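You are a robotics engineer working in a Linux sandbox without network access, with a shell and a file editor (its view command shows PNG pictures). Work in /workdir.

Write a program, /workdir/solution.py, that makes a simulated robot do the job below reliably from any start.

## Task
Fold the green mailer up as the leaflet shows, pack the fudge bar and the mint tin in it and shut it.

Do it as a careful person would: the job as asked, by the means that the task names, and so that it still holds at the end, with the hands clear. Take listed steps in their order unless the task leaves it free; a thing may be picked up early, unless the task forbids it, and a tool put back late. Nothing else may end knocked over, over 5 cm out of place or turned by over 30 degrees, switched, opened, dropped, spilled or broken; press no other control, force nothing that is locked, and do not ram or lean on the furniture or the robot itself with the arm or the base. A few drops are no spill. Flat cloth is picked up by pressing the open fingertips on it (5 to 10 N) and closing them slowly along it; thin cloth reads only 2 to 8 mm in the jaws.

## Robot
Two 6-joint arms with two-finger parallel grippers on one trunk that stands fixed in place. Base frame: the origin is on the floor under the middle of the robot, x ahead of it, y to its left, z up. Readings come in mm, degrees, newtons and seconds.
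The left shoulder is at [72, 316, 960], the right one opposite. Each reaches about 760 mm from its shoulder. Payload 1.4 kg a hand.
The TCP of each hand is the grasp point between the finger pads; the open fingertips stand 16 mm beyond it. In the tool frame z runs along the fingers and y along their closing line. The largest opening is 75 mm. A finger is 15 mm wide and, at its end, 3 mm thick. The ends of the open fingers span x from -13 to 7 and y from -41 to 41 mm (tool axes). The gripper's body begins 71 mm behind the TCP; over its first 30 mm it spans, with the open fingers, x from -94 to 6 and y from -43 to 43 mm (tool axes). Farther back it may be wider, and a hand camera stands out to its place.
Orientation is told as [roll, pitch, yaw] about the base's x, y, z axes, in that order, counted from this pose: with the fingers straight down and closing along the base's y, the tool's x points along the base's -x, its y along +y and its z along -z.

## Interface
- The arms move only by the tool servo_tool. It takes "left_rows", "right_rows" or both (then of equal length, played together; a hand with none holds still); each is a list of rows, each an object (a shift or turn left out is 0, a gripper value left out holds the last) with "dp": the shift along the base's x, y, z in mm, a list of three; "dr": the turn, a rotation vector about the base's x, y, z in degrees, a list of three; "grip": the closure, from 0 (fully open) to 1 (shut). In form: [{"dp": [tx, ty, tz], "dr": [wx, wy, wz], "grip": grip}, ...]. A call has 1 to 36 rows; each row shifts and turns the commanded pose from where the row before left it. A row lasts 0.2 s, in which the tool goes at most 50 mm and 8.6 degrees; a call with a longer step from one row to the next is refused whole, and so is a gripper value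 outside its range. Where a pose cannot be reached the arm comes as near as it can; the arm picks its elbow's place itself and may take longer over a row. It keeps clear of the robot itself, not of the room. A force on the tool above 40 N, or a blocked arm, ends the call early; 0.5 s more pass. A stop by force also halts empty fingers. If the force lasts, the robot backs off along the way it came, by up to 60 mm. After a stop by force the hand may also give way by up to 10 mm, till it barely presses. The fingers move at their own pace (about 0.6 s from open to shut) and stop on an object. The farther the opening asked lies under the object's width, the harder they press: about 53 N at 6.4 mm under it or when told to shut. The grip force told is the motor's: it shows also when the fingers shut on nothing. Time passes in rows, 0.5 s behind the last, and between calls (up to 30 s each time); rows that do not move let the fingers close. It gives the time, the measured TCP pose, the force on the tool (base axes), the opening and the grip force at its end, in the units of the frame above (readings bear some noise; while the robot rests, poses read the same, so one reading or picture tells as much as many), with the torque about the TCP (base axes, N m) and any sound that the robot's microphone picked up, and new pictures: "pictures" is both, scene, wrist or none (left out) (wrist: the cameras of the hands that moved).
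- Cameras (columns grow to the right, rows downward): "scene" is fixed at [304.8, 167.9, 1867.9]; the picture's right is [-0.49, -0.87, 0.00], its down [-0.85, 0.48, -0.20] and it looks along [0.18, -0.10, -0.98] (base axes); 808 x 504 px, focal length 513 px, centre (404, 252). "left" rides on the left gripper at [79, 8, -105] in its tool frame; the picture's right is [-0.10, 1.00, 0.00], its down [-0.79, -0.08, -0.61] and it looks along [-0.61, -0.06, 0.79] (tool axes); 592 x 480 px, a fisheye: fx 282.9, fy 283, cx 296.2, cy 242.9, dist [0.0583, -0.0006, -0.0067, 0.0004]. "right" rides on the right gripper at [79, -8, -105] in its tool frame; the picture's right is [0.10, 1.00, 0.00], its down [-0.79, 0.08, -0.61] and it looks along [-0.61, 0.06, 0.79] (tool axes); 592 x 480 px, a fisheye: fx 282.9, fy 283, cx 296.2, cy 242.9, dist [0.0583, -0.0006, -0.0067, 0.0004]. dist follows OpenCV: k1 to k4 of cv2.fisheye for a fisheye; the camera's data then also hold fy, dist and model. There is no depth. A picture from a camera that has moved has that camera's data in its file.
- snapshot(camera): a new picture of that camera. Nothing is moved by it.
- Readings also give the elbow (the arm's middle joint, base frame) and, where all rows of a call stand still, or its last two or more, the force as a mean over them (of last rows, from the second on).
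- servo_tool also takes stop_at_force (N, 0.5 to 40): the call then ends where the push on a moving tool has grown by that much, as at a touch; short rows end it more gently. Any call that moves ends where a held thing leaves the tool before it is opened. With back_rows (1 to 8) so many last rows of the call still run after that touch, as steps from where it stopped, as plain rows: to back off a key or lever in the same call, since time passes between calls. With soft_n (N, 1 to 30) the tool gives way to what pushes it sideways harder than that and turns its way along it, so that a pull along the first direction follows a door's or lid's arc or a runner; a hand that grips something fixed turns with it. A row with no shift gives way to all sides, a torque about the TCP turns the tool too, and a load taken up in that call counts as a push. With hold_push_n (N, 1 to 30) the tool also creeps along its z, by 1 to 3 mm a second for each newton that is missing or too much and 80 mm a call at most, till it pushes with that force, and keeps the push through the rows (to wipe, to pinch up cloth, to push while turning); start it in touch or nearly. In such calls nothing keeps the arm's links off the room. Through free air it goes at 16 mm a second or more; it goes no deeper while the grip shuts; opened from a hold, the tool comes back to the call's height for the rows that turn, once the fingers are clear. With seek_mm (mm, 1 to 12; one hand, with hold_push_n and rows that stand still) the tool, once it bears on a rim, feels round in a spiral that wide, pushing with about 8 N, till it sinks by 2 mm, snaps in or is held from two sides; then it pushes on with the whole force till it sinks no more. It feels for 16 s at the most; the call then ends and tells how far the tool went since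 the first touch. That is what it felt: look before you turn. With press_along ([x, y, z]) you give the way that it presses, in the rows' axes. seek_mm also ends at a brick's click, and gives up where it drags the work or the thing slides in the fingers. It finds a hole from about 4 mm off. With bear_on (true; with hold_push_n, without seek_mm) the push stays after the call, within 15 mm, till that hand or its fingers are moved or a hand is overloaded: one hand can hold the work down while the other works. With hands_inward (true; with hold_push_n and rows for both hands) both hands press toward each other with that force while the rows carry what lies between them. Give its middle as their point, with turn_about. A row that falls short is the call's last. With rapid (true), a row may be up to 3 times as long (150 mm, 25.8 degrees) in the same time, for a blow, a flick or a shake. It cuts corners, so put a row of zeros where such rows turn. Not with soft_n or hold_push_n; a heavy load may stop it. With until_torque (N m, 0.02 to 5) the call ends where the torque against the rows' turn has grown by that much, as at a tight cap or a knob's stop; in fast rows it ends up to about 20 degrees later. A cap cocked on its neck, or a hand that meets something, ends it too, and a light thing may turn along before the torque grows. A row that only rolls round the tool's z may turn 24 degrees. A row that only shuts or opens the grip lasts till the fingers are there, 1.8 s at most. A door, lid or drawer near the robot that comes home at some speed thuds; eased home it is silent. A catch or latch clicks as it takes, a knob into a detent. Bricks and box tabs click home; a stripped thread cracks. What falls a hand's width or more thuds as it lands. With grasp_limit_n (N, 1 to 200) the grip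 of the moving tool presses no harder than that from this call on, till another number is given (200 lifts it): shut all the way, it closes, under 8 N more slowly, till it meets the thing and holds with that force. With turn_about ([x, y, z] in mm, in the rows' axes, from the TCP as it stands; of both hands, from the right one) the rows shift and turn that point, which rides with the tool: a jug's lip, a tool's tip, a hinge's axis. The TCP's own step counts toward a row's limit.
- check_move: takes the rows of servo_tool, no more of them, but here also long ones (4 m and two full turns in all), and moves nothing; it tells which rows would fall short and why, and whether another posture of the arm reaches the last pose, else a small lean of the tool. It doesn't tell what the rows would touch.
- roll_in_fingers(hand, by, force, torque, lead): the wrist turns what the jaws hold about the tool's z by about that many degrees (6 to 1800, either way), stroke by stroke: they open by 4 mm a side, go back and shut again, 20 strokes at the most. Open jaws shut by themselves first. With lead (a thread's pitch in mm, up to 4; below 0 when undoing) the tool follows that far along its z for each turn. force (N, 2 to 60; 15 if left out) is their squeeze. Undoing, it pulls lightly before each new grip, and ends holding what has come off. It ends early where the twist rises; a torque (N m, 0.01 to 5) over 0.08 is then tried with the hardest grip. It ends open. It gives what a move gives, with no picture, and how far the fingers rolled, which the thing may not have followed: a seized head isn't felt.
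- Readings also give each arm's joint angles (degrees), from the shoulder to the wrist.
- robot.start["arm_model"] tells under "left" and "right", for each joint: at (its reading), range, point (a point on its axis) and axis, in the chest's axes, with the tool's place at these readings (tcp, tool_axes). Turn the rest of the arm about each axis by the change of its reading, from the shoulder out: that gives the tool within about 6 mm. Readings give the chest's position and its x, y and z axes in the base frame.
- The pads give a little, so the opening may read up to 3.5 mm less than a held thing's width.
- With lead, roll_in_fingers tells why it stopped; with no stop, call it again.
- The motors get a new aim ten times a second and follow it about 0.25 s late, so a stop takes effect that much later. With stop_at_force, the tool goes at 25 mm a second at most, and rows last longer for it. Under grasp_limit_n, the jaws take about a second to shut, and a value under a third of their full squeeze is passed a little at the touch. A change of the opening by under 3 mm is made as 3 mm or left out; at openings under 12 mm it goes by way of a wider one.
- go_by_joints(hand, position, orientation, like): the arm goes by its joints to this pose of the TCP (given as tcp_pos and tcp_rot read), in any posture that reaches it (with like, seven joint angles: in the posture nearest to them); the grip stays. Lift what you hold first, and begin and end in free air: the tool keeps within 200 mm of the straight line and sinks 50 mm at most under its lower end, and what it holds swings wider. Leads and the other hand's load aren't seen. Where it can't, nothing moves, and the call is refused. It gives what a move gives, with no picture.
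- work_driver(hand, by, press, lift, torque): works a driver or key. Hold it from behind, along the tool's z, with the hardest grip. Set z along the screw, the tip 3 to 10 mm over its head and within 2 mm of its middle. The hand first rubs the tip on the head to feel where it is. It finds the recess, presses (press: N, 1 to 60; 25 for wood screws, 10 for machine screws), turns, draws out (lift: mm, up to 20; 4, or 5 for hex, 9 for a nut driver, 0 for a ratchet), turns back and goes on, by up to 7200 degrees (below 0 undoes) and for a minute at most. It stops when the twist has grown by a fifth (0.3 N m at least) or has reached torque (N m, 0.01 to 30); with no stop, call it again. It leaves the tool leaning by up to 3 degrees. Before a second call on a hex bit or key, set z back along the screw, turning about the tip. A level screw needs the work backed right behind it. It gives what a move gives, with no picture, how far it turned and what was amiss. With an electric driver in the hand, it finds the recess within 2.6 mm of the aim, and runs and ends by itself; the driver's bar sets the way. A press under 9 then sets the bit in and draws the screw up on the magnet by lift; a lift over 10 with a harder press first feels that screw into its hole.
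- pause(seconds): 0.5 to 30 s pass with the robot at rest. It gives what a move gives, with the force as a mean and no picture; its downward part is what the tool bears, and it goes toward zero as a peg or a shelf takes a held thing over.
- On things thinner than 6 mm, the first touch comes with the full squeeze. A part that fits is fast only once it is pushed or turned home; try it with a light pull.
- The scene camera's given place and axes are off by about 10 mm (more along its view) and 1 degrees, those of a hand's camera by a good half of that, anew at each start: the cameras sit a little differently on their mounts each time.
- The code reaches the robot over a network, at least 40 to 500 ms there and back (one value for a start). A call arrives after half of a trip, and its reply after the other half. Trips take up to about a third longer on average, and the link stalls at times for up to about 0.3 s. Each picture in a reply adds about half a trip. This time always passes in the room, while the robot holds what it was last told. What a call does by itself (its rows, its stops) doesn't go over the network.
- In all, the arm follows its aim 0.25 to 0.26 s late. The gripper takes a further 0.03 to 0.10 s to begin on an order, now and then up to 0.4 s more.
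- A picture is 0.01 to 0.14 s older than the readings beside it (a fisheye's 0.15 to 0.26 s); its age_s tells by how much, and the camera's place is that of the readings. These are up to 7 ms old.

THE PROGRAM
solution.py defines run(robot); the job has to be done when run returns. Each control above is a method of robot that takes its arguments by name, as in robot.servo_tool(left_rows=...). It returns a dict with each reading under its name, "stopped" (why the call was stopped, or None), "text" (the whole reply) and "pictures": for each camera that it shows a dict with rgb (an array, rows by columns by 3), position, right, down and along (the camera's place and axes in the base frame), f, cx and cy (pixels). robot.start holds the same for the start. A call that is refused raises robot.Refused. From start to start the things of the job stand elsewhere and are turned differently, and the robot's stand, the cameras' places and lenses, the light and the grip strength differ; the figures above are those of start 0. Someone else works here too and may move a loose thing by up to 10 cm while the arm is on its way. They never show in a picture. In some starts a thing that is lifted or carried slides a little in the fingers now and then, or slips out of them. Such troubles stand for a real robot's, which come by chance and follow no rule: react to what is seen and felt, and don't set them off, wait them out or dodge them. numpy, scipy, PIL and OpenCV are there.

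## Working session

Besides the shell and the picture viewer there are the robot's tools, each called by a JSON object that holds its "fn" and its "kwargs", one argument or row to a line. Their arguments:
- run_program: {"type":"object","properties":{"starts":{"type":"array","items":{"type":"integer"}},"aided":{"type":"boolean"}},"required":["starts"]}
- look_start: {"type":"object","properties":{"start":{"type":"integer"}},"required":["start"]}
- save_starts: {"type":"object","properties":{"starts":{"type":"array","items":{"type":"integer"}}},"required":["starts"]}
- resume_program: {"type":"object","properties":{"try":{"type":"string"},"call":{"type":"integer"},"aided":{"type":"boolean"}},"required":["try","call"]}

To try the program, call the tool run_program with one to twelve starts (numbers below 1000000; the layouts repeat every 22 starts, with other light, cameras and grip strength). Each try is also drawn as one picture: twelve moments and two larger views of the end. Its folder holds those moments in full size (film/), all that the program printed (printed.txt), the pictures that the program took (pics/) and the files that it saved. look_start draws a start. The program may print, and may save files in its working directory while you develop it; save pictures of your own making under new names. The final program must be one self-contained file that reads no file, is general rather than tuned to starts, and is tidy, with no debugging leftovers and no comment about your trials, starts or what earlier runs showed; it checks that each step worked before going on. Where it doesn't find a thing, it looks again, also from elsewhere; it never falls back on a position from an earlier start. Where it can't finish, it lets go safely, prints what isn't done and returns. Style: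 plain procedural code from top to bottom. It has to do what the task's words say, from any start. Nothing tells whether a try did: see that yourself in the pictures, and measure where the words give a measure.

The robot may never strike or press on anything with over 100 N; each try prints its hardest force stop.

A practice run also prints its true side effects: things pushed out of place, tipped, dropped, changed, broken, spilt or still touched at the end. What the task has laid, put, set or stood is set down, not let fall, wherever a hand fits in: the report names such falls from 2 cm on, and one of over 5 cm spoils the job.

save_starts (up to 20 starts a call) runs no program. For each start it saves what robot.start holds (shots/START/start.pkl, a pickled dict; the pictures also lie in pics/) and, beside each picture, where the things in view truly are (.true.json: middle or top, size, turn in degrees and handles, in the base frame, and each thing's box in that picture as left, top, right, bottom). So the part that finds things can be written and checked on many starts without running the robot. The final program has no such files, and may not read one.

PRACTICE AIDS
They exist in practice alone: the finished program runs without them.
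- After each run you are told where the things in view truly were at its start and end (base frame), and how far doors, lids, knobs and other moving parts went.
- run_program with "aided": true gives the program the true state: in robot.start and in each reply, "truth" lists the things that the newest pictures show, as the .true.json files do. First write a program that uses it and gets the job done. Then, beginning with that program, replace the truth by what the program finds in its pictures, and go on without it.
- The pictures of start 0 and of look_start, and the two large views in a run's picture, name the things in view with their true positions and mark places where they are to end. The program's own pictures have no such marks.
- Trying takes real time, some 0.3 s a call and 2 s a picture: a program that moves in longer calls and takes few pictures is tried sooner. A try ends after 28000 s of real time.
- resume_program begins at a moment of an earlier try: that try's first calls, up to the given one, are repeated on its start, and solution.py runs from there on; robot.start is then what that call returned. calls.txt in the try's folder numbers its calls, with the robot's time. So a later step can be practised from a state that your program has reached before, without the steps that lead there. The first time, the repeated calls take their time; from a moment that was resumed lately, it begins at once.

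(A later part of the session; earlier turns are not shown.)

```bash
cd /workdir && cat dev/parts/50_vision.py dev/parts/55_calib.py
```

```text
# ---------------------------------------------------------------- seeing

ITEMS = {"fudge bar": vec(85, 48, 18), "mint tin": vec(76, 48, 18)}
FINGER_POINTS = np.array([[6.0, -39.0, -1.6], [6.0, 39.0, -1.6]])
TRUNK_PARTS = [np.array(np.meshgrid(*spans), float).reshape(3, -1).T for spans in (
    ((-100, 165), (-490, 490), (60, 110)), ((-45, 45), (-45, 45), (110, 780)), ((-70, 60), (-120, 120), (760, 900)))]


def given_camera(picture):
    axes = squared_up(np.c_[picture["right"], picture["down"], picture["along"]])
    return np.array(picture["position"]) - vec(0, 0, TABLE_HEIGHT), axes


def hand_camera(hand, joints):
    arm = rig.arms[hand]
    position, axes = true_pose(arm, joints)
    return position + axes @ arm.camera[0], axes @ arm.camera[1]


def project(view, points):
    lens = view.lens
    local = (points - view.camera[0]) @ view.camera[1]
    radius = np.hypot(local[..., 0], local[..., 1]) + 1e-9
    angle = np.arctan2(radius, local[..., 2])
    if "dist" in lens:
        spread = angle * np.polyval([*lens["dist"][::-1], 1], np.minimum(angle, 1.5) ** 2)
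    else:
        spread = np.tan(np.minimum(angle, 1.4))
    focal = vec(lens["f"], lens.get("fy", lens["f"]))
    return local[..., :2] * (spread / radius)[..., None] * focal + vec(lens["cx"] - 0.5, lens["cy"] - 0.5)


def sample(image, pixels, order=0):
    return map_coordinates(image, [pixels[..., 1], pixels[..., 0]], order=order, cval=0)


def closed(image, size):
    """The image with its thin dark lines filled in."""
    return cv2.morphologyEx(image.astype(np.float32), cv2.MORPH_CLOSE, cv2.getStructuringElement(cv2.MORPH_ELLIPSE, (size, size)))


def make_view(name, picture):
    """A picture with its camera's pose, a score for each colour (over 1 where it is that colour),
    and the pixels that no arm hides."""
    view = SimpleNamespace(name=name, lens={k: v for k, v in picture.items() if k != "rgb"},
                           joints={hand: joints_now(hand) for hand in HANDS})
    view.camera = rig.scene_camera if name == "scene" else hand_camera(name, view.joints[name])
    red, green, blue = cv2.split(cv2.GaussianBlur(picture["rgb"].astype(np.float32), (0, 0), 0.7))
    total = red + green + blue + 25
    warmth, redness, pinkness = (red - blue) / total, (red - green) / total, (red + blue - 2 * green) / total
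    like_wood = (warmth > 0.1) & (redness > 0.02) & (redness < 0.17) & (total > 200)
    wood_warmth, wood_pinkness, wood_total = (np.median(measure[like_wood]) if like_wood.sum() > 500 else usual
                                              for measure, usual in ((warmth, 0.18), (pinkness, -0.03), (total, 450)))
    mailer, fudge = np.minimum(-pinkness / 0.11, 1.2 - redness / 0.05), (pinkness - wood_pinkness) / 0.09
    neither = 2 - np.maximum(mailer, fudge)
    view.colour = {
        "mailer": closed(mailer, 5),
        "table": np.minimum((warmth - wood_warmth + 0.18) / 0.1, neither),
        "fudge bar": fudge,
        "mint tin": np.minimum((wood_warmth - warmth) / 0.08, np.minimum(neither, total / wood_total / 0.42)),
    }
    view.brightness = total / wood_total

    view.clear = np.ones(total.shape, np.uint8)
    if name == "scene":
        for corners in TRUNK_PARTS:
            cv2.fillConvexPoly(view.clear, cv2.convexHull(project(view, corners).astype(np.int32)), 0)
    else:
        view.clear[:] = 0
        cv2.circle(view.clear, (round(picture["cx"]), round(picture["cy"])), 305, 1, -1)
        view.clear[385:] = 0
    for hand, arm in rig.arms.items():
        balls = arm_balls(hand, view.joints[hand] + arm.offsets, width_now(hand)) + arm.shift
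        distances = np.linalg.norm(balls - view.camera[0], axis=1)
        ahead = (balls - view.camera[0]) @ view.camera[1][:, 2] > 0.3 * distances
        for pixel, radius, distance, shows in zip(project(view, balls), arm.radii, distances, ahead):
            if shows and distance > 62 and not (hand == name and radius > 16):
                size = picture["f"] * (radius + (0 if hand == name else 6)) / distance
                cv2.circle(view.clear, tuple(pixel.round().astype(int).tolist()), int(size) + 2, 0, -1)
    return view


def take_views(*names):
    return [make_view(name, rig.robot.snapshot(camera=name)["pictures"][name]) for name in names]


def mailer_faces(place, folds):
    """Each panel as (points of its rim, the rim's directions, half its thickness as a vector)."""
    return [(PANELS[name].rim @ axes.T + origin, PANELS[name].direction @ axes.T, axes[:, 2] * CARD / 2)
            for name, (axes, origin) in panel_frames(place, folds).items()]


def make_cuboid(size):
    square = np.array([[-1, -1], [1, -1], [1, 1], [-1, 1]])
    return [along_outline(np.insert(square, axis, side, axis=1) * (size - vec(1, 1, 1)) / 2 + vec(0, 0, size[2] / 2), 6.0)
            for axis in range(3) for side in (-1, 1)]


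TIN_TOP = [(x * a, y * b, 17.5) for x, y in ((1, 1), (-1, 1), (-1, -1), (1, -1))
           for a, b in ((37.5, 17), (35.5, 21.5), (31, 23.5))[::x * y]]
COLOURED_FACES = {"fudge bar": make_cuboid(ITEMS["fudge bar"]), "mint tin": [along_outline(np.array(TIN_TOP), 4.0)]}


def item_faces(name, place, height=0.0):
    axes = yawed(place[2])
    return [(rim @ axes.T + vec(place[0], place[1], height), direction @ axes.T, np.zeros(3))
            for rim, direction in COLOURED_FACES[name]]


def item_points(name, place):
    return np.vstack([face[0] for face in item_faces(name, place)])


def near_rims(view, faces):
    return np.vstack([rim + half * np.sign((view.camera[0] - rim[0]) @ half) for rim, _, half in faces])


def silhouette(view, faces, shrink=1):
    mask = np.zeros([(n + shrink - 1) // shrink for n in view.clear.shape], np.uint8)
    pixels = (project(view, np.vstack([face[0] for face in faces])) * 8 / shrink).round().astype(np.int32)
    for polygon in np.split(pixels, np.cumsum([len(face[0]) for face in faces])[:-1]):
        cv2.fillPoly(mask, [polygon], 1, shift=3)
    return mask


def find_edges(view, faces, colour, reach):
    """Match the model's outline with the edge of a colour.  Gives the rim points' numbers, the pixels found,
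    the outward directions there, and how many points should have shown."""
    points = near_rims(view, faces)
    pixels = project(view, points)
    along = project(view, points + np.vstack([face[1] for face in faces])) - pixels
    lengths = np.linalg.norm(along, axis=1)
    normals = np.c_[along[:, 1], -along[:, 0]] / (lengths[:, None] + 1e-9)
    mask = silhouette(view, faces)
    sides = [sum(sample(mask, pixels + s * d * normals) for d in (3, 5)) for s in (1, -1)]
    normals *= np.where(sides[0] > sides[1], -1, 1)[:, None]
    shows = (np.abs(sides[0].astype(int) - sides[1]) == 2) & (lengths > 0.12)
    shows &= (sample(view.clear, pixels + 4 * normals) > 0) & (sample(view.clear, pixels - 4 * normals) > 0)
    numbers = np.flatnonzero(shows)

    steps = np.arange(-reach - 3, reach + 3.01, 0.5)
    probes = pixels[numbers, None] + steps[:, None] * normals[numbers, None]
    score, free = sample(view.colour[colour], probes, 1), sample(view.clear, probes) > 0
    k = np.arange(6, len(steps) - 6)
    crossing = (score[:, k] >= 1) & (score[:, k + 1] < 1) & (score[:, k - 4] > 1.1) & (score[:, k + 6] < 0.9)
    cost = np.where(crossing & free[:, k + 6], np.abs(steps[k]), np.inf)
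    rows = np.flatnonzero(np.isfinite(cost.min(axis=1)))
    best = k[cost[rows].argmin(axis=1)]
    offsets = steps[best] + 0.5 * (score[rows, best] - 1) / (score[rows, best] - score[rows, best + 1])
    found = numbers[rows]
    return found, pixels[found] + offsets[:, None] * normals[found], normals[found], len(numbers)


def edge_errors(view, faces, match):
    numbers, pixels, normals, _ = match
    return ((project(view, near_rims(view, faces)[numbers]) - pixels) * normals).sum(axis=1)


def fit_outline(views, model, guess, spread, colour, reaches, swaying=()):
    """Adjust the numbers that `model` turns into faces, and the aim of the swaying views' cameras, till the outline
    lies on the colour's edges.  Gives the numbers, and the share of the outline that was found where it should be."""
    count, cameras = len(guess), [view.camera for view in swaying]
    values = guess = np.r_[guess, np.zeros(3 * len(swaying))]
    spread = np.r_[spread, np.full(3 * len(swaying), 0.3)]
    for reach in reaches:
        faces = model(values[:count])
        matches = [find_edges(view, faces, colour, reach) for view in views]

        def misfit(trial):
            for view, (position, axes), sway in zip(swaying, cameras, trial[count:].reshape(-1, 3)):
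                view.camera = position, rotation(sway) @ axes
            faces = model(trial[:count])
            return np.concatenate([edge_errors(view, faces, match) for view, match in zip(views, matches)]
                                  + [(trial - guess) / spread])

        values = least_squares(misfit, values, loss="cauchy", f_scale=reach / 3, x_scale=spread, max_nfev=12).x
        errors = misfit(values)[:-len(values)]
    return values[:count], (np.abs(errors) < 2.5).sum() / max(20, sum(match[3] for match in matches))


def greenness(view, for_items):
    """1 where a view shows the mailer's colour, `for_items` for the items' colours, -1 for others, 0 where it shows nothing."""
    item = (view.colour["fudge bar"] > 1) | (view.colour["mint tin"] > 1)
    return np.where(closed(view.colour["mailer"] > 1, 7), 1, np.where(item, for_items, -1)).astype(np.float32) * view.clear


def search_place(views, folds, centre, span, step):
    """The place within `span` (x, y, turn) of `centre` at which the most of the mailer falls on green."""
    points = np.vstack([mailer_points((0, 0, 0), folds)[::9], mailer_points((0, 0, 0), folds, "rim")[::9]])
    grid = np.mgrid[-span[0]:span[0] + 1:step, -span[1]:span[1] + 1:step, 0:1].reshape(3, -1).T + vec(*centre[:2], 0)
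    maps = [cv2.GaussianBlur(greenness(view, 0), (0, 0), 3) for view in views]
    best = (-np.inf, None)
    for turn in centre[2] + np.arange(-span[2], span[2] + 1, step / 2):
        placed = grid[:, None] + points @ yawed(turn).T
        scores = sum(sample(image, project(view, placed)).mean(axis=1) for view, image in zip(views, maps))
        if scores.max() > best[0]:
            best = scores.max(), vec(*grid[scores.argmax(), :2], wrap(turn))
    return best[1]


# ---------------------------------------------------------------- learning where the hands truly are

def fit_camera(view, faces):
    """Move a view's camera till the mailer's outline fits."""
    (position, axes), change = view.camera, np.zeros(6)
    for reach in (24, 16, 10, 6, 4, 3):
        match = find_edges(view, faces, "mailer", reach)

        def misfit(trial):
            view.camera = position + trial[:3], rotation(trial[3:]) @ axes
            return np.r_[edge_errors(view, faces, match), trial * reach * vec(1, 1, 1, 5, 5, 5) / 100]

        change = least_squares(misfit, change, loss="cauchy", f_scale=reach / 4, max_nfev=15).x
        errors = misfit(change)
    return match if (np.abs(errors[:-6]) < 2).sum() > max(60, 0.6 * match[3]) else None


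def find_fingertips(views):
    """The pixels of the open fingers' ends: the tops of what is dark in all of a hand's views."""
    backdrop = np.mean([view.brightness for view in views], axis=0)
    tips = []
    for left in (185, 320):
        window = cv2.resize(backdrop[165:265, left:left + 100], None, fx=4, fy=4, interpolation=cv2.INTER_CUBIC)
        dark = window < 0.5 * (np.percentile(window, 3) + np.percentile(window[:120], 20))
        _, labels, stats, _ = cv2.connectedComponentsWithStats(dark.astype(np.uint8))
        rows, columns = np.nonzero(labels == 1 + stats[1:, cv2.CC_STAT_AREA].argmax())
        top = rows < rows.min() + 8
        tips.append((vec(columns[top].mean(), rows[top].mean()) - 1.5) / 4 + (left, 165))
    if not 130 < np.linalg.norm(tips[0] - tips[1]) < 190:
        raise Failed("the fingertips don't show in the hand's camera")
    return np.array(tips)


def adjust_arms(views):
    """Fit the arms' joint offsets, their shifts, the cameras' mounts and the blank's place to views of the flat blank."""
    flat = dict.fromkeys(PANELS, 0.0)
    faces = mailer_faces(box.place, flat)
    matches = []
    for view in views:
        seen_at = search_place([view], flat, box.place, (60, 60, 15), 10)
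        turn = yawed(box.place[2] - seen_at[2])
        view.camera = vec(*box.place[:2], 0) + turn @ (view.camera[0] - vec(*seen_at[:2], 0)), turn @ view.camera[1]
        matches.append(fit_camera(view, faces))
    views, matches = [v for v, m in zip(views, matches) if m], [m for m in matches if m]
    if min(sum(view.name == hand for view in views) for hand in HANDS) < 4:
        raise Failed("the hands' cameras don't see enough of the mailer")
    tips = {hand: find_fingertips([view for view in views if view.name == hand]) for hand in HANDS}
    lenses = {view.name: view.lens for view in views}
    place = box.place.copy()
    spread = np.r_[np.tile(np.repeat([0.7, 3, 12, 10, 0.7, 1.5], 3), 2), 30, 30, 5]

    def misfit(change):
        errors = [change / spread]
        for hand, own in zip(HANDS, (change[:18], change[18:36])):
            arm = rig.arms[hand]
            arm.offsets, arm.shift, arm.tip_shift = own[:6], own[6:9], own[15:]
            arm.camera = arm.mount[0] + own[9:12], arm.mount[1] @ rotation(own[12:15])
            in_tool = SimpleNamespace(lens=lenses[hand], camera=arm.camera)
            errors.append(2 * (project(in_tool, FINGER_POINTS) - tips[hand]).ravel())
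        box.place = place + change[36:]
        faces = mailer_faces(box.place, flat)
        for view, match in zip(views, matches):
            view.camera = hand_camera(view.name, view.joints[view.name])
            errors.append(0.3 * edge_errors(view, faces, match))
        return np.concatenate(errors)

    change = least_squares(misfit, np.zeros(39), x_scale=spread, max_nfev=8).x
    change = least_squares(misfit, change, x_scale=spread, loss="soft_l1", max_nfev=10).x
    if np.median(np.abs(misfit(change)[47:])) > 0.3 * 1.6:
        raise Failed("the hands' pictures don't agree with each other")
    return views


def lookout_poses(hand, count):
    """Poses, as unlike each other as can be, from which the hand's camera looks at the flat blank."""
    arm, obstacles, target = rig.arms[hand], obstacle_points(), on_box(0, 50, 0)
    options = []
    for heading in range(-75, 76, 25):
        for lean in (-15, 10, 30, 50):
            for back in (-20, 0, 20):
                axes = tool_axes(heading, SIDE[hand] * lean, back)
                sight = axes @ arm.mount[1] @ unit(vec(0, -0.25, 1))
                for distance in (260, 330, 400):
                    position = target - distance * sight - axes @ arm.mount[0]
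                    joints = posture(hand, (position, axes)) if sight[2] < -0.5 and position[2] > 70 else None
                    if joints is not None and min(room_clearance(hand, joints, OPEN, obstacles) - 25,
                                                  self_clearance(hand, joints, OPEN)) > 15:
                        options.append((joints, (position, axes)))
                        break
    chosen = []
    while options and len(chosen) < count:
        taken = [arm.aim] + [joints for joints, _ in chosen]
        novelty = [min(np.linalg.norm((joints - other) * vec(1, 1, 1, 1, 1, 0.5)) for other in taken) for joints, _ in options]
        chosen.append(options.pop(int(np.argmax(novelty))))
    return [pose for _, pose in sorted(chosen, key=lambda option: option[0][5])]


def get_ready(robot):
    rig.robot, rig.reply, rig.clicks = robot, robot.start, 0
    rig.arms = {hand: load_arm(hand) for hand in HANDS}
    for hand, arm in rig.arms.items():
        (position, axes), camera = true_pose(arm, arm.zero), given_camera(robot.start["pictures"][hand])
        arm.mount = arm.camera = (camera[0] - position) @ axes, axes.T @ camera[1]
    rig.scene_camera = given_camera(robot.start["pictures"]["scene"])
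    rig.items, rig.wall = {}, np.inf
    rig.fixtures = np.mgrid[620:621, -450:451:25, 20:321:25].reshape(3, -1).T.astype(float)
    box.folds = dict.fromkeys(PANELS, 0.0)
    box.place, box.latched, box.lid_give = vec(400, 0, 0), set(), 11


def calibrate(count):
    """Find the flat blank, and use it as a target for both hands' cameras.  Gives their views."""
    for hand in HANDS:
        rest(hand)
    first = take_views("scene", *HANDS)
    box.place = search_place(first, box.folds, vec(420, 50, 0), (220, 380, 180), 20)
    views = []
    for hand in HANDS:
        for pose in lookout_poses(hand, count):
            travel(hand, stop(*pose, OPEN), hold=0.4)
            views += take_views(hand)
        rest(hand)
    scene, = take_views("scene")
    near = cv2.dilate(silhouette(scene, mailer_faces(box.place, box.folds)), np.ones((25, 25))) * scene.clear * first[0].clear
    before, after = ((view.colour["mailer"] > 1) & (near > 0) for view in (first[0], scene))
    if (before != after).sum() > 0.04 * after.sum():
        raise Failed("the blank has been moved")
    views = adjust_arms(views)
    if fit_camera(scene, mailer_faces(box.place, box.folds)):
        rig.scene_camera = scene.camera
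    return views
```

{"fn": "run_program", "kwargs": {
  "starts": [36,37,39,41,45,46,47,48],
  "aided": true
}}

```text
start 36: the program ran to its end; ended at 975 s after 457 calls; force stops 0; side effects: none; picture: runs/086_start36/film.png
truly, at the start (base frame, mm): green mailer middle [328.0, -155.0, 741.0], turned -65.0 degrees; fudge bar middle [308.0, 233.0, 749.0], turned 3.0 degrees; green mailer inside top [332.0, -154.0, 743.0], turned -65.0 degrees; mint tin middle [522.0, -315.0, 749.0], turned 23.0 degrees; green mailer left inner wall middle [247.0, 21.0, 741.0], turned to 0.0 degrees (shut 90.0, open 0.0); green mailer right front ear middle [298.0, -296.0, 741.0], turned to -0.0 degrees (shut 90.0, open 0.0); green mailer left wall top middle [261.0, -10.0, 741.0], turned to 0.0 degrees (shut 90.0, open 0.0); green mailer left outer wall middle [276.0, -42.0, 741.0], turned to -0.0 degrees (shut 90.0, open 0.0); green mailer front wall middle [249.0, -192.0, 741.0], turned to 0.0 degrees (shut 90.0, open 0.0); green mailer left back ear middle [359.0, -15.0, 741.0], turned to 0.0 degrees (shut 90.0, open 0.0); green mailer right outer wall middle [381.0, -269.0, 741.0], turned to -0.0 degrees (shut 90.0, open 0.0); green mailer right wall top middle [395.0, -300.0, 741.0], turned to 0.0 degrees (shut 90.0, open 0.0); green mailer left front ear middle [201.0, -87.0, 741.0], turned to -0.0 degrees (shut 90.0, open 0.0); green mailer right inner wall middle [409.0, -332.0, 741.0], turned to 0.0 degrees (shut 90.0, open 0.0); green mailer left lid wing middle [443.0, 13.0, 741.0], turned to 0.0 degrees (shut 90.0, open 0.0); green mailer right back ear middle [455.0, -223.0, 741.0], turned to 0.0 degrees (shut 90.0, open 0.0)
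truly, at the end (base frame, mm): green mailer middle [398.0, 6.0, 741.0], turned -91.0 degrees; green mailer left wall top middle [399.0, 97.0, 805.0], turned to 89.9 degrees (shut 90.0, open 0.0); green mailer left outer wall middle [399.0, 100.0, 773.0], turned to 89.6 degrees (shut 90.0, open 0.0); green mailer right wall top middle [397.0, -84.0, 805.0], turned to 89.2 degrees (shut 90.0, open 0.0); green mailer left inner wall middle [399.0, 93.0, 774.0], turned to 89.5 degrees (shut 90.0, open 0.0); green mailer left lid wing middle [400.0, 85.0, 779.0], turned to 99.3 degrees (shut 90.0, open 0.0); green mailer right outer wall middle [397.0, -87.0, 773.0], turned to 89.6 degrees (shut 90.0, open 0.0); green mailer right inner wall middle [397.0, -80.0, 774.0], turned to 90.2 degrees (shut 90.0, open 0.0); green mailer right lid wing middle [398.0, -72.0, 779.0], turned to 98.7 degrees (shut 90.0, open 0.0); green mailer front wall middle [341.0, 7.0, 773.0], turned to 89.2 degrees (shut 90.0, open 0.0); green mailer lid middle [398.0, 6.0, 802.0], turned to 91.2 degrees (shut 90.0, open 0.0); green mailer tuck flap middle [344.0, 7.0, 772.0], turned to 88.4 degrees (shut 90.0, open 0.0); green mailer back wall middle [453.0, 6.0, 773.0], turned to 91.2 degrees (shut 90.0, open 0.0); chocolate mousse middle [250.0, -700.0, 769.0], turned -90.0 degrees
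truly, parts that move: green mailer left inner wall turns from 90 (shut) to 0 (open) degrees: 0 at the start, 0 to 106.9 on the way, 89.5 at the end; green mailer right front ear turns from 90 (shut) to 0 (open) degrees: -0 at the start, -7.8 to 165.5 on the way, 89.5 at the end; green mailer left wall top turns from 90 (shut) to 0 (open) degrees: 0 at the start, 0 to 94.9 on the way, 89.9 at the end; green mailer left outer wall turns from 90 (shut) to 0 (open) degrees: -0 at the start, -0 to 90.4 on the way, 89.6 at the end; green mailer front wall turns from 90 (shut) to 0 (open) degrees: 0 at the start, 0 to 138.7 on the way, 89.2 at the end; green mailer left back ear turns from 90 (shut) to 0 (open) degrees: 0 at the start, -47.1 to 153.5 on the way, 89.5 at the end; green mailer right outer wall turns from 90 (shut) to 0 (open) degrees: -0 at the start, -0 to 90.4 on the way, 89.6 at the end; green mailer right wall top turns from 90 (shut) to 0 (open) degrees: 0 at the start, 0 to 90.1 on the way, 89.2 at the end
The mailer is folded, packed and shut.

start 37: the program ran to its end; ended at 802 s after 421 calls; force stops 0; side effects: none; picture: runs/086_start37/film.png
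truly, at the start (base frame, mm): green mailer middle [419.0, 20.0, 741.0], turned -61.0 degrees; fudge bar middle [399.0, 317.0, 749.0], turned 122.0 degrees; green mailer inside top [423.0, 22.0, 743.0], turned -61.0 degrees; mint tin middle [565.0, -313.0, 749.0], turned 69.0 degrees; green mailer left outer wall middle [359.0, 129.0, 741.0], turned to -0.0 degrees (shut 90.0, open 0.0); green mailer left wall top middle [342.0, 160.0, 741.0], turned to 0.0 degrees (shut 90.0, open 0.0); green mailer left front ear middle [288.0, 79.0, 741.0], turned to -0.0 degrees (shut 90.0, open 0.0); green mailer left inner wall middle [325.0, 190.0, 741.0], turned to 0.0 degrees (shut 90.0, open 0.0); green mailer left back ear middle [439.0, 162.0, 741.0], turned to 0.0 degrees (shut 90.0, open 0.0); green mailer front wall middle [342.0, -23.0, 741.0], turned to 0.0 degrees (shut 90.0, open 0.0); chocolate mousse middle [300.0, -650.0, 769.0], turned -90.0 degrees; green mailer back wall middle [496.0, 62.0, 741.0], turned to -0.0 degrees (shut 90.0, open 0.0); green mailer left lid wing middle [521.0, 196.0, 741.0], turned to 0.0 degrees (shut 90.0, open 0.0); pistachio mousse middle [300.0, -725.0, 769.0], turned -90.0 degrees; green mailer right front ear middle [399.0, -123.0, 741.0], turned to -0.0 degrees (shut 90.0, open 0.0); green mailer lid middle [572.0, 104.0, 741.0], turned to -0.0 degrees (shut 90.0, open 0.0)
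truly, at the end (base frame, mm): green mailer right wall top middle [403.0, -94.0, 805.0], turned to 87.1 degrees (shut 90.0, open 0.0); green mailer left wall top middle [399.0, 86.0, 805.0], turned to 88.7 degrees (shut 90.0, open 0.0); green mailer right outer wall middle [403.0, -98.0, 773.0], turned to 89.6 degrees (shut 90.0, open 0.0); green mailer right inner wall middle [402.0, -90.0, 774.0], turned to 92.2 degrees (shut 90.0, open 0.0); green mailer left outer wall middle [399.0, 90.0, 773.0], turned to 89.6 degrees (shut 90.0, open 0.0); green mailer right lid wing middle [403.0, -83.0, 779.0], turned to 98.3 degrees (shut 90.0, open 0.0); green mailer left inner wall middle [399.0, 82.0, 774.0], turned to 90.6 degrees (shut 90.0, open 0.0); green mailer left lid wing middle [401.0, 75.0, 779.0], turned to 98.3 degrees (shut 90.0, open 0.0); chocolate mousse middle [300.0, -650.0, 769.0], turned -90.0 degrees; green mailer front wall middle [344.0, -5.0, 773.0], turned to 89.3 degrees (shut 90.0, open 0.0); green mailer lid middle [401.0, -4.0, 802.0], turned to 91.3 degrees (shut 90.0, open 0.0); green mailer tuck flap middle [347.0, -5.0, 772.0], turned to 88.3 degrees (shut 90.0, open 0.0); green mailer back wall middle [457.0, -3.0, 773.0], turned to 91.1 degrees (shut 90.0, open 0.0); pistachio mousse middle [300.0, -725.0, 769.0], turned -90.0 degrees
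truly, parts that move: green mailer left outer wall turns from 90 (shut) to 0 (open) degrees: -0 at the start, -0 to 90.4 on the way, 89.6 at the end; green mailer left wall top turns from 90 (shut) to 0 (open) degrees: 0 at the start, 0 to 89.2 on the way, 88.7 at the end; green mailer left front ear turns from 90 (shut) to 0 (open) degrees: -0 at the start, -6.5 to 166.4 on the way, 89.5 at the end; green mailer left inner wall turns from 90 (shut) to 0 (open) degrees: 0 at the start, 0 to 108.6 on the way, 90.6 at the end; green mailer left back ear turns from 90 (shut) to 0 (open) degrees: 0 at the start, -28.4 to 152.6 on the way, 89.5 at the end; green mailer front wall turns from 90 (shut) to 0 (open) degrees: 0 at the start, -0.1 to 138.1 on the way, 89.3 at the end; green mailer back wall turns from 90 (shut) to 0 (open) degrees: -0 at the start, -0 to 148.4 on the way, 91.1 at the end; green mailer left lid wing turns from 90 (shut) to 0 (open) degrees: 0 at the start, 0 to 172 on the way, 98.3 at the end
The mailer is folded, packed and shut.

start 39: the program ran to its end; ended at 812 s after 419 calls; force stops 0; side effects: none; picture: runs/086_start39/film.png
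truly, at the start (base frame, mm): green mailer middle [447.0, 125.0, 741.0], turned -66.0 degrees; fudge bar middle [380.0, 483.0, 749.0], turned 41.0 degrees; green mailer inside top [451.0, 126.0, 743.0], turned -66.0 degrees; mint tin middle [389.0, -149.0, 749.0], turned 63.0 degrees; green mailer right front ear middle [415.0, -16.0, 741.0], turned to -0.0 degrees (shut 90.0, open 0.0); green mailer front wall middle [367.0, 89.0, 741.0], turned to 0.0 degrees (shut 90.0, open 0.0); green mailer right outer wall middle [498.0, 10.0, 741.0], turned to -0.0 degrees (shut 90.0, open 0.0); green mailer left front ear middle [322.0, 195.0, 741.0], turned to -0.0 degrees (shut 90.0, open 0.0); green mailer right wall top middle [512.0, -22.0, 741.0], turned to 0.0 degrees (shut 90.0, open 0.0); green mailer right inner wall middle [526.0, -53.0, 741.0], turned to 0.0 degrees (shut 90.0, open 0.0); green mailer left inner wall middle [369.0, 302.0, 741.0], turned to 0.0 degrees (shut 90.0, open 0.0); green mailer left outer wall middle [397.0, 239.0, 741.0], turned to -0.0 degrees (shut 90.0, open 0.0); green mailer right back ear middle [573.0, 54.0, 741.0], turned to 0.0 degrees (shut 90.0, open 0.0); green mailer back wall middle [528.0, 160.0, 741.0], turned to -0.0 degrees (shut 90.0, open 0.0); green mailer left wall top middle [383.0, 271.0, 741.0], turned to 0.0 degrees (shut 90.0, open 0.0); green mailer left back ear middle [480.0, 265.0, 741.0], turned to 0.0 degrees (shut 90.0, open 0.0)
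truly, at the end (base frame, mm): green mailer right wall top middle [390.0, -91.0, 805.0], turned to 88.0 degrees (shut 90.0, open 0.0); green mailer left wall top middle [390.0, 90.0, 805.0], turned to 89.8 degrees (shut 90.0, open 0.0); green mailer right outer wall middle [390.0, -94.0, 773.0], turned to 89.6 degrees (shut 90.0, open 0.0); green mailer right inner wall middle [390.0, -87.0, 774.0], turned to 91.3 degrees (shut 90.0, open 0.0); green mailer right lid wing middle [390.0, -80.0, 779.0], turned to 97.6 degrees (shut 90.0, open 0.0); green mailer left outer wall middle [390.0, 93.0, 773.0], turned to 89.6 degrees (shut 90.0, open 0.0); green mailer left inner wall middle [390.0, 86.0, 774.0], turned to 89.5 degrees (shut 90.0, open 0.0); green mailer left lid wing middle [391.0, 78.0, 779.0], turned to 98.7 degrees (shut 90.0, open 0.0); chocolate mousse middle [350.0, -600.0, 769.0], turned -90.0 degrees; green mailer lid middle [390.0, -1.0, 802.0], turned to 91.2 degrees (shut 90.0, open 0.0); green mailer front wall middle [333.0, 0.0, 773.0], turned to 89.2 degrees (shut 90.0, open 0.0); green mailer tuck flap middle [336.0, 0.0, 772.0], turned to 88.4 degrees (shut 90.0, open 0.0); pistachio mousse middle [350.0, -675.0, 769.0], turned -90.0 degrees; green mailer back wall middle [446.0, -1.0, 773.0], turned to 91.2 degrees (shut 90.0, open 0.0)
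truly, parts that move: green mailer right front ear turns from 90 (shut) to 0 (open) degrees: -0 at the start, -8 to 164.4 on the way, 89.5 at the end; green mailer front wall turns from 90 (shut) to 0 (open) degrees: 0 at the start, 0 to 138.8 on the way, 89.2 at the end; green mailer right outer wall turns from 90 (shut) to 0 (open) degrees: -0 at the start, -0 to 90.2 on the way, 89.6 at the end; green mailer left front ear turns from 90 (shut) to 0 (open) degrees: -0 at the start, -8 to 166 on the way, 89.5 at the end; green mailer right wall top turns from 90 (shut) to 0 (open) degrees: 0 at the start, 0 to 97.9 on the way, 88 at the end; green mailer right inner wall turns from 90 (shut) to 0 (open) degrees: 0 at the start, 0 to 110.1 on the way, 91.3 at the end; green mailer left inner wall turns from 90 (shut) to 0 (open) degrees: 0 at the start, -0.1 to 108 on the way, 89.5 at the end; green mailer left outer wall turns from 90 (shut) to 0 (open) degrees: -0 at the start, -0 to 90.4 on the way, 89.6 at the end
The mailer is folded, packed and shut.

start 41: the program ran to its end; ended at 1051 s after 486 calls; force stops 0; side effects: none; picture: runs/086_start41/film.png
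truly, at the start (base frame, mm): green mailer middle [354.0, -18.0, 741.0], turned -86.0 degrees; fudge bar middle [378.0, 290.0, 749.0], turned 132.0 degrees; green mailer inside top [358.0, -18.0, 743.0], turned -86.0 degrees; mint tin middle [559.0, -205.0, 749.0], turned 85.0 degrees; green mailer left wall top middle [344.0, 141.0, 741.0], turned to 0.0 degrees (shut 90.0, open 0.0); green mailer left inner wall middle [342.0, 176.0, 741.0], turned to 0.0 degrees (shut 90.0, open 0.0); green mailer left outer wall middle [346.0, 107.0, 741.0], turned to -0.0 degrees (shut 90.0, open 0.0); green mailer left front ear middle [260.0, 91.0, 741.0], turned to -0.0 degrees (shut 90.0, open 0.0); green mailer left back ear middle [433.0, 102.0, 741.0], turned to 0.0 degrees (shut 90.0, open 0.0); chocolate mousse middle [300.0, -700.0, 769.0], turned -90.0 degrees; green mailer front wall middle [267.0, -24.0, 741.0], turned to 0.0 degrees (shut 90.0, open 0.0); green mailer back wall middle [442.0, -12.0, 741.0], turned to -0.0 degrees (shut 90.0, open 0.0); green mailer left lid wing middle [522.0, 98.0, 741.0], turned to 0.0 degrees (shut 90.0, open 0.0); pistachio mousse middle [300.0, -775.0, 769.0], turned -90.0 degrees; green mailer lid middle [528.0, -7.0, 741.0], turned to -0.0 degrees (shut 90.0, open 0.0); green mailer right front ear middle [275.0, -138.0, 741.0], turned to -0.0 degrees (shut 90.0, open 0.0)
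truly, at the end (base frame, mm): green mailer left wall top middle [419.0, 93.0, 805.0], turned to 89.1 degrees (shut 90.0, open 0.0); green mailer right wall top middle [421.0, -87.0, 805.0], turned to 88.9 degrees (shut 90.0, open 0.0); green mailer left outer wall middle [419.0, 96.0, 773.0], turned to 89.6 degrees (shut 90.0, open 0.0); green mailer left inner wall middle [419.0, 89.0, 774.0], turned to 90.2 degrees (shut 90.0, open 0.0); green mailer left lid wing middle [420.0, 81.0, 779.0], turned to 99.4 degrees (shut 90.0, open 0.0); green mailer right outer wall middle [421.0, -91.0, 773.0], turned to 89.6 degrees (shut 90.0, open 0.0); green mailer right inner wall middle [421.0, -84.0, 774.0], turned to 90.5 degrees (shut 90.0, open 0.0); green mailer right lid wing middle [421.0, -75.0, 779.0], turned to 99.8 degrees (shut 90.0, open 0.0); green mailer front wall middle [363.0, 2.0, 773.0], turned to 89.3 degrees (shut 90.0, open 0.0); green mailer tuck flap middle [366.0, 2.0, 772.0], turned to 88.3 degrees (shut 90.0, open 0.0); green mailer lid middle [420.0, 3.0, 802.0], turned to 91.3 degrees (shut 90.0, open 0.0); green mailer back wall middle [476.0, 3.0, 773.0], turned to 91.1 degrees (shut 90.0, open 0.0); chocolate mousse middle [300.0, -700.0, 769.0], turned -90.0 degrees
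truly, parts that move: green mailer left wall top turns from 90 (shut) to 0 (open) degrees: 0 at the start, 0 to 89.2 on the way, 89.1 at the end; green mailer left inner wall turns from 90 (shut) to 0 (open) degrees: 0 at the start, 0 to 107.5 on the way, 90.2 at the end; green mailer left outer wall turns from 90 (shut) to 0 (open) degrees: -0 at the start, -0 to 90.4 on the way, 89.6 at the end; green mailer left front ear turns from 90 (shut) to 0 (open) degrees: -0 at the start, -9.8 to 167.3 on the way, 89.5 at the end; green mailer left back ear turns from 90 (shut) to 0 (open) degrees: 0 at the start, -32.2 to 156.7 on the way, 89.5 at the end; green mailer front wall turns from 90 (shut) to 0 (open) degrees: 0 at the start, 0 to 139.6 on the way, 89.3 at the end; green mailer back wall turns from 90 (shut) to 0 (open) degrees: -0 at the start, -0 to 149.4 on the way, 91.1 at the end; green mailer left lid wing turns from 90 (shut) to 0 (open) degrees: 0 at the start, 0 to 172 on the way, 99.4 at the end
The mailer is folded, packed and shut.

start 45: the program ran to its end; ended at 812 s after 415 calls; force stops 0; side effects: none; picture: runs/086_start45/film.png
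truly, at the start (base frame, mm): green mailer middle [363.0, 119.0, 741.0], turned -176.0 degrees; fudge bar middle [277.0, 330.0, 749.0], turned 164.0 degrees; green mailer inside top [363.0, 115.0, 743.0], turned -176.0 degrees; mint tin middle [360.0, -280.0, 749.0], turned -88.0 degrees; green mailer right lid wing middle [270.0, -63.0, 741.0], turned to 0.0 degrees (shut 90.0, open 0.0); green mailer right back ear middle [254.0, 25.0, 741.0], turned to 0.0 degrees (shut 90.0, open 0.0); green mailer lid middle [375.0, -55.0, 741.0], turned to -0.0 degrees (shut 90.0, open 0.0); green mailer back wall middle [369.0, 31.0, 741.0], turned to -0.0 degrees (shut 90.0, open 0.0); green mailer right outer wall middle [238.0, 110.0, 741.0], turned to -0.0 degrees (shut 90.0, open 0.0); green mailer right wall top middle [204.0, 108.0, 741.0], turned to -0.0 degrees (shut 90.0, open 0.0); green mailer tuck flap middle [381.0, -137.0, 741.0], turned to -0.0 degrees (shut 90.0, open 0.0); green mailer right inner wall middle [169.0, 106.0, 741.0], turned to -0.0 degrees (shut 90.0, open 0.0); green mailer front wall middle [357.0, 207.0, 741.0], turned to 0.0 degrees (shut 90.0, open 0.0); green mailer right front ear middle [242.0, 198.0, 741.0], turned to -0.0 degrees (shut 90.0, open 0.0); green mailer left lid wing middle [480.0, -48.0, 741.0], turned to 0.0 degrees (shut 90.0, open 0.0); green mailer left back ear middle [484.0, 41.0, 741.0], turned to 0.0 degrees (shut 90.0, open 0.0)
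truly, at the end (base frame, mm): green mailer middle [420.0, 2.0, 741.0], turned -91.0 degrees; green mailer left wall top middle [422.0, 93.0, 805.0], turned to 89.7 degrees (shut 90.0, open 0.0); green mailer right wall top middle [418.0, -88.0, 805.0], turned to 88.2 degrees (shut 90.0, open 0.0); green mailer left outer wall middle [422.0, 96.0, 773.0], turned to 89.6 degrees (shut 90.0, open 0.0); green mailer right outer wall middle [418.0, -91.0, 773.0], turned to 89.6 degrees (shut 90.0, open 0.0); green mailer left inner wall middle [422.0, 89.0, 774.0], turned to 89.7 degrees (shut 90.0, open 0.0); green mailer left lid wing middle [423.0, 81.0, 779.0], turned to 98.5 degrees (shut 90.0, open 0.0); green mailer right inner wall middle [418.0, -84.0, 774.0], turned to 91.1 degrees (shut 90.0, open 0.0); green mailer right lid wing middle [419.0, -76.0, 779.0], turned to 99.4 degrees (shut 90.0, open 0.0); chocolate mousse middle [250.0, -650.0, 769.0], turned -90.0 degrees; green mailer front wall middle [363.0, 4.0, 773.0], turned to 89.2 degrees (shut 90.0, open 0.0); green mailer tuck flap middle [366.0, 4.0, 772.0], turned to 88.4 degrees (shut 90.0, open 0.0); green mailer lid middle [420.0, 2.0, 802.0], turned to 91.2 degrees (shut 90.0, open 0.0); green mailer back wall middle [476.0, 1.0, 773.0], turned to 91.2 degrees (shut 90.0, open 0.0); pistachio mousse middle [250.0, -725.0, 769.0], turned -90.0 degrees
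truly, parts that move: green mailer right lid wing turns from 90 (shut) to 0 (open) degrees: 0 at the start, 0 to 172 on the way, 99.4 at the end; green mailer right back ear turns from 90 (shut) to 0 (open) degrees: 0 at the start, -45.7 to 154.1 on the way, 89.5 at the end; green mailer lid turns from 90 (shut) to 0 (open) degrees: -0 at the start, -32.3 to 91.2 on the way, 91.2 at the end; green mailer back wall turns from 90 (shut) to 0 (open) degrees: -0 at the start, -0 to 153 on the way, 91.2 at the end; green mailer right outer wall turns from 90 (shut) to 0 (open) degrees: -0 at the start, -0 to 90.4 on the way, 89.6 at the end; green mailer right wall top turns from 90 (shut) to 0 (open) degrees: -0 at the start, -0 to 97.7 on the way, 88.2 at the end; green mailer tuck flap turns from 90 (shut) to 0 (open) degrees: -0 at the start, -0 to 115.5 on the way, 88.4 at the end; green mailer right inner wall turns from 90 (shut) to 0 (open) degrees: -0 at the start, -0 to 110.4 on the way, 91.1 at the end
The mailer is folded, packed and shut.

start 46: the program ran to its end; ended at 918 s after 434 calls; force stops 0; side effects: none; picture: runs/086_start46/film.png
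truly, at the start (base frame, mm): green mailer middle [416.0, 110.0, 741.0], turned -80.0 degrees; fudge bar middle [475.0, 385.0, 749.0], turned 67.0 degrees; green mailer inside top [420.0, 111.0, 743.0], turned -80.0 degrees; mint tin middle [527.0, -181.0, 749.0], turned 31.0 degrees; chocolate mousse middle [350.0, -600.0, 769.0], turned -90.0 degrees; green mailer left front ear middle [310.0, 208.0, 741.0], turned to -0.0 degrees (shut 90.0, open 0.0); green mailer left wall top middle [387.0, 268.0, 741.0], turned to 0.0 degrees (shut 90.0, open 0.0); green mailer left outer wall middle [394.0, 233.0, 741.0], turned to -0.0 degrees (shut 90.0, open 0.0); green mailer left inner wall middle [381.0, 301.0, 741.0], turned to 0.0 degrees (shut 90.0, open 0.0); pistachio mousse middle [350.0, -675.0, 769.0], turned -90.0 degrees; green mailer front wall middle [330.0, 94.0, 741.0], turned to 0.0 degrees (shut 90.0, open 0.0); green mailer left back ear middle [481.0, 239.0, 741.0], turned to 0.0 degrees (shut 90.0, open 0.0); raspberry mousse middle [350.0, -750.0, 769.0], turned -90.0 degrees; green mailer back wall middle [503.0, 126.0, 741.0], turned to -0.0 degrees (shut 90.0, open 0.0); red napkin middle [541.0, -700.0, 762.0], its own corners [[464.0, -722.0, 745.0], [534.0, -794.0, 741.0], [616.0, -786.0, 772.0], [459.0, -585.0, 744.0]], 18% lying open; green mailer left lid wing middle [569.0, 245.0, 741.0], turned to 0.0 degrees (shut 90.0, open 0.0)
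truly, at the end (base frame, mm): green mailer left wall top middle [418.0, 98.0, 805.0], turned to 88.9 degrees (shut 90.0, open 0.0); green mailer right wall top middle [422.0, -83.0, 805.0], turned to 87.8 degrees (shut 90.0, open 0.0); green mailer left outer wall middle [418.0, 101.0, 773.0], turned to 89.6 degrees (shut 90.0, open 0.0); green mailer left inner wall middle [418.0, 94.0, 774.0], turned to 90.5 degrees (shut 90.0, open 0.0); green mailer left lid wing middle [419.0, 86.0, 779.0], turned to 98.5 degrees (shut 90.0, open 0.0); green mailer right outer wall middle [422.0, -86.0, 773.0], turned to 89.6 degrees (shut 90.0, open 0.0); green mailer right inner wall middle [422.0, -79.0, 774.0], turned to 91.5 degrees (shut 90.0, open 0.0); chocolate mousse middle [350.0, -600.0, 769.0], turned -90.0 degrees; green mailer right lid wing middle [423.0, -70.0, 779.0], turned to 100.0 degrees (shut 90.0, open 0.0); green mailer front wall middle [363.0, 6.0, 773.0], turned to 89.3 degrees (shut 90.0, open 0.0); green mailer lid middle [420.0, 8.0, 802.0], turned to 91.3 degrees (shut 90.0, open 0.0); green mailer tuck flap middle [366.0, 6.0, 772.0], turned to 88.3 degrees (shut 90.0, open 0.0); pistachio mousse middle [350.0, -675.0, 769.0], turned -90.0 degrees; green mailer back wall middle [476.0, 9.0, 773.0], turned to 91.1 degrees (shut 90.0, open 0.0)
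truly, parts that move: green mailer left front ear turns from 90 (shut) to 0 (open) degrees: -0 at the start, -8.6 to 161.7 on the way, 89.5 at the end; green mailer left wall top turns from 90 (shut) to 0 (open) degrees: 0 at the start, -0.1 to 89.9 on the way, 88.9 at the end; green mailer left outer wall turns from 90 (shut) to 0 (open) degrees: -0 at the start, -0.2 to 90.4 on the way, 89.6 at the end; green mailer left inner wall turns from 90 (shut) to 0 (open) degrees: 0 at the start, -0.1 to 109.8 on the way, 90.5 at the end; green mailer front wall turns from 90 (shut) to 0 (open) degrees: 0 at the start, 0 to 139.1 on the way, 89.3 at the end; green mailer left back ear turns from 90 (shut) to 0 (open) degrees: 0 at the start, -24.6 to 154.6 on the way, 89.5 at the end; green mailer back wall turns from 90 (shut) to 0 (open) degrees: -0 at the start, -0.1 to 146.7 on the way, 91.1 at the end; green mailer left lid wing turns from 90 (shut) to 0 (open) degrees: 0 at the start, 0 to 172 on the way, 98.5 at the end
The mailer is folded, packed and shut.

start 47: the program ran to its end; ended at 818 s after 432 calls; force stops 0; side effects: none; picture: runs/086_start47/film.png
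truly, at the start (base frame, mm): green mailer middle [312.0, 98.0, 741.0], turned -96.0 degrees; fudge bar middle [442.0, 396.0, 749.0], turned -150.0 degrees; green mailer inside top [316.0, 98.0, 743.0], turned -96.0 degrees; mint tin middle [320.0, -225.0, 749.0], turned -97.0 degrees; green mailer right outer wall middle [298.0, -26.0, 741.0], turned to -0.0 degrees (shut 90.0, open 0.0); green mailer right wall top middle [294.0, -60.0, 741.0], turned to 0.0 degrees (shut 90.0, open 0.0); green mailer right front ear middle [213.0, -6.0, 741.0], turned to -0.0 degrees (shut 90.0, open 0.0); green mailer right inner wall middle [290.0, -94.0, 741.0], turned to 0.0 degrees (shut 90.0, open 0.0); green mailer right back ear middle [385.0, -25.0, 741.0], turned to 0.0 degrees (shut 90.0, open 0.0); green mailer front wall middle [225.0, 108.0, 741.0], turned to 0.0 degrees (shut 90.0, open 0.0); green mailer back wall middle [400.0, 89.0, 741.0], turned to -0.0 degrees (shut 90.0, open 0.0); green mailer right lid wing middle [474.0, -26.0, 741.0], turned to 0.0 degrees (shut 90.0, open 0.0); green mailer lid middle [485.0, 79.0, 741.0], turned to -0.0 degrees (shut 90.0, open 0.0); green mailer left front ear middle [239.0, 222.0, 741.0], turned to -0.0 degrees (shut 90.0, open 0.0); green mailer left outer wall middle [326.0, 223.0, 741.0], turned to -0.0 degrees (shut 90.0, open 0.0); green mailer left back ear middle [411.0, 203.0, 741.0], turned to 0.0 degrees (shut 90.0, open 0.0)
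truly, at the end (base frame, mm): green mailer middle [418.0, 6.0, 741.0], turned -89.0 degrees; chocolate mousse middle [250.0, -550.0, 769.0], turned -90.0 degrees; green mailer left wall top middle [417.0, 96.0, 805.0], turned to 89.6 degrees (shut 90.0, open 0.0); green mailer right wall top middle [419.0, -84.0, 805.0], turned to 88.1 degrees (shut 90.0, open 0.0); green mailer left outer wall middle [417.0, 100.0, 773.0], turned to 89.6 degrees (shut 90.0, open 0.0); green mailer left inner wall middle [417.0, 93.0, 774.0], turned to 89.7 degrees (shut 90.0, open 0.0); green mailer left lid wing middle [418.0, 85.0, 779.0], turned to 98.9 degrees (shut 90.0, open 0.0); green mailer right outer wall middle [419.0, -87.0, 773.0], turned to 89.6 degrees (shut 90.0, open 0.0); green mailer right inner wall middle [419.0, -80.0, 774.0], turned to 91.2 degrees (shut 90.0, open 0.0); green mailer right lid wing middle [420.0, -72.0, 779.0], turned to 98.9 degrees (shut 90.0, open 0.0); pistachio mousse middle [250.0, -625.0, 769.0], turned -90.0 degrees; green mailer front wall middle [361.0, 5.0, 773.0], turned to 89.2 degrees (shut 90.0, open 0.0); green mailer tuck flap middle [364.0, 6.0, 772.0], turned to 88.4 degrees (shut 90.0, open 0.0); green mailer lid middle [418.0, 6.0, 802.0], turned to 91.2 degrees (shut 90.0, open 0.0); red napkin middle [441.0, -650.0, 762.0], its own corners [[364.0, -672.0, 745.0], [433.0, -744.0, 741.0], [516.0, -736.0, 772.0], [359.0, -536.0, 744.0]], 18% lying open; green mailer back wall middle [474.0, 7.0, 773.0], turned to 91.2 degrees (shut 90.0, open 0.0)
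truly, parts that move: green mailer right outer wall turns from 90 (shut) to 0 (open) degrees: -0 at the start, -0 to 90.4 on the way, 89.6 at the end; green mailer right wall top turns from 90 (shut) to 0 (open) degrees: 0 at the start, 0 to 88.9 on the way, 88.1 at the end; green mailer right front ear turns from 90 (shut) to 0 (open) degrees: -0 at the start, -6.2 to 160.7 on the way, 89.5 at the end; green mailer right inner wall turns from 90 (shut) to 0 (open) degrees: 0 at the start, 0 to 110.9 on the way, 91.2 at the end; green mailer right back ear turns from 90 (shut) to 0 (open) degrees: 0 at the start, -33.5 to 151.1 on the way, 89.5 at the end; green mailer front wall turns from 90 (shut) to 0 (open) degrees: 0 at the start, 0 to 137.9 on the way, 89.2 at the end; green mailer back wall turns from 90 (shut) to 0 (open) degrees: -0 at the start, -0 to 149.7 on the way, 91.2 at the end; green mailer right lid wing turns from 90 (shut) to 0 (open) degrees: 0 at the start, 0 to 172 on the way, 98.9 at the end
While putting the fudge bar aside: the fudge bar is no longer where it was.
The mailer is folded, packed and shut.

start 48: the program ran to its end; ended at 849 s after 445 calls; force stops 0; side effects: none; picture: runs/086_start48/film.png
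truly, at the start (base frame, mm): green mailer middle [424.0, 114.0, 741.0], turned 94.0 degrees; fudge bar middle [496.0, 361.0, 749.0], turned 72.0 degrees; green mailer inside top [420.0, 114.0, 743.0], turned 94.0 degrees; mint tin middle [425.0, -365.0, 749.0], turned 31.0 degrees; chocolate mousse middle [300.0, -650.0, 769.0], turned -90.0 degrees; green mailer right inner wall middle [409.0, 308.0, 741.0], turned to 0.0 degrees (shut 90.0, open 0.0); green mailer right wall top middle [412.0, 274.0, 741.0], turned to 0.0 degrees (shut 90.0, open 0.0); green mailer right back ear middle [329.0, 223.0, 741.0], turned to 0.0 degrees (shut 90.0, open 0.0); green mailer right lid wing middle [242.0, 206.0, 741.0], turned to 0.0 degrees (shut 90.0, open 0.0); pistachio mousse middle [300.0, -725.0, 769.0], turned -90.0 degrees; green mailer right outer wall middle [414.0, 239.0, 741.0], turned to 0.0 degrees (shut 90.0, open 0.0); raspberry mousse middle [300.0, -800.0, 769.0], turned -90.0 degrees; green mailer right front ear middle [502.0, 235.0, 741.0], turned to -0.0 degrees (shut 90.0, open 0.0); red napkin middle [491.0, -750.0, 762.0], its own corners [[414.0, -772.0, 745.0], [483.0, -844.0, 741.0], [566.0, -836.0, 772.0], [409.0, -636.0, 744.0]], 18% lying open; green mailer lid middle [250.0, 101.0, 741.0], turned to -0.0 degrees (shut 90.0, open 0.0)
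truly, at the end (base frame, mm): green mailer left wall top middle [401.0, 96.0, 805.0], turned to 88.7 degrees (shut 90.0, open 0.0); green mailer right wall top middle [397.0, -85.0, 805.0], turned to 88.1 degrees (shut 90.0, open 0.0); green mailer left outer wall middle [401.0, 99.0, 773.0], turned to 89.6 degrees (shut 90.0, open 0.0); green mailer left inner wall middle [401.0, 92.0, 774.0], turned to 90.7 degrees (shut 90.0, open 0.0); green mailer right outer wall middle [397.0, -88.0, 773.0], turned to 89.6 degrees (shut 90.0, open 0.0); green mailer left lid wing middle [402.0, 84.0, 779.0], turned to 98.3 degrees (shut 90.0, open 0.0); green mailer right inner wall middle [397.0, -81.0, 774.0], turned to 91.2 degrees (shut 90.0, open 0.0); green mailer right lid wing middle [398.0, -73.0, 779.0], turned to 98.9 degrees (shut 90.0, open 0.0); green mailer front wall middle [342.0, 7.0, 773.0], turned to 89.2 degrees (shut 90.0, open 0.0); green mailer tuck flap middle [345.0, 7.0, 772.0], turned to 88.4 degrees (shut 90.0, open 0.0); green mailer lid middle [399.0, 6.0, 802.0], turned to 91.2 degrees (shut 90.0, open 0.0); chocolate mousse middle [300.0, -650.0, 769.0], turned -90.0 degrees; green mailer back wall middle [455.0, 4.0, 773.0], turned to 91.2 degrees (shut 90.0, open 0.0); pistachio mousse middle [300.0, -725.0, 769.0], turned -90.0 degrees
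truly, parts that move: green mailer right inner wall turns from 90 (shut) to 0 (open) degrees: 0 at the start, 0 to 110.8 on the way, 91.2 at the end; green mailer right wall top turns from 90 (shut) to 0 (open) degrees: 0 at the start, 0 to 91.1 on the way, 88.1 at the end; green mailer right back ear turns from 90 (shut) to 0 (open) degrees: 0 at the start, -32.2 to 155.7 on the way, 89.5 at the end; green mailer right lid wing turns from 90 (shut) to 0 (open) degrees: 0 at the start, 0 to 172 on the way, 98.9 at the end; green mailer right outer wall turns from 90 (shut) to 0 (open) degrees: 0 at the start, 0 to 90.4 on the way, 89.6 at the end; green mailer right front ear turns from 90 (shut) to 0 (open) degrees: -0 at the start, -8.2 to 162.7 on the way, 89.5 at the end; green mailer lid turns from 90 (shut) to 0 (open) degrees: -0 at the start, -31.4 to 91.2 on the way, 91.2 at the end; green mailer back wall turns from 90 (shut) to 0 (open) degrees: -0 at the start, -0 to 149.4 on the way, 91.2 at the end
The mailer is folded, packed and shut.
```

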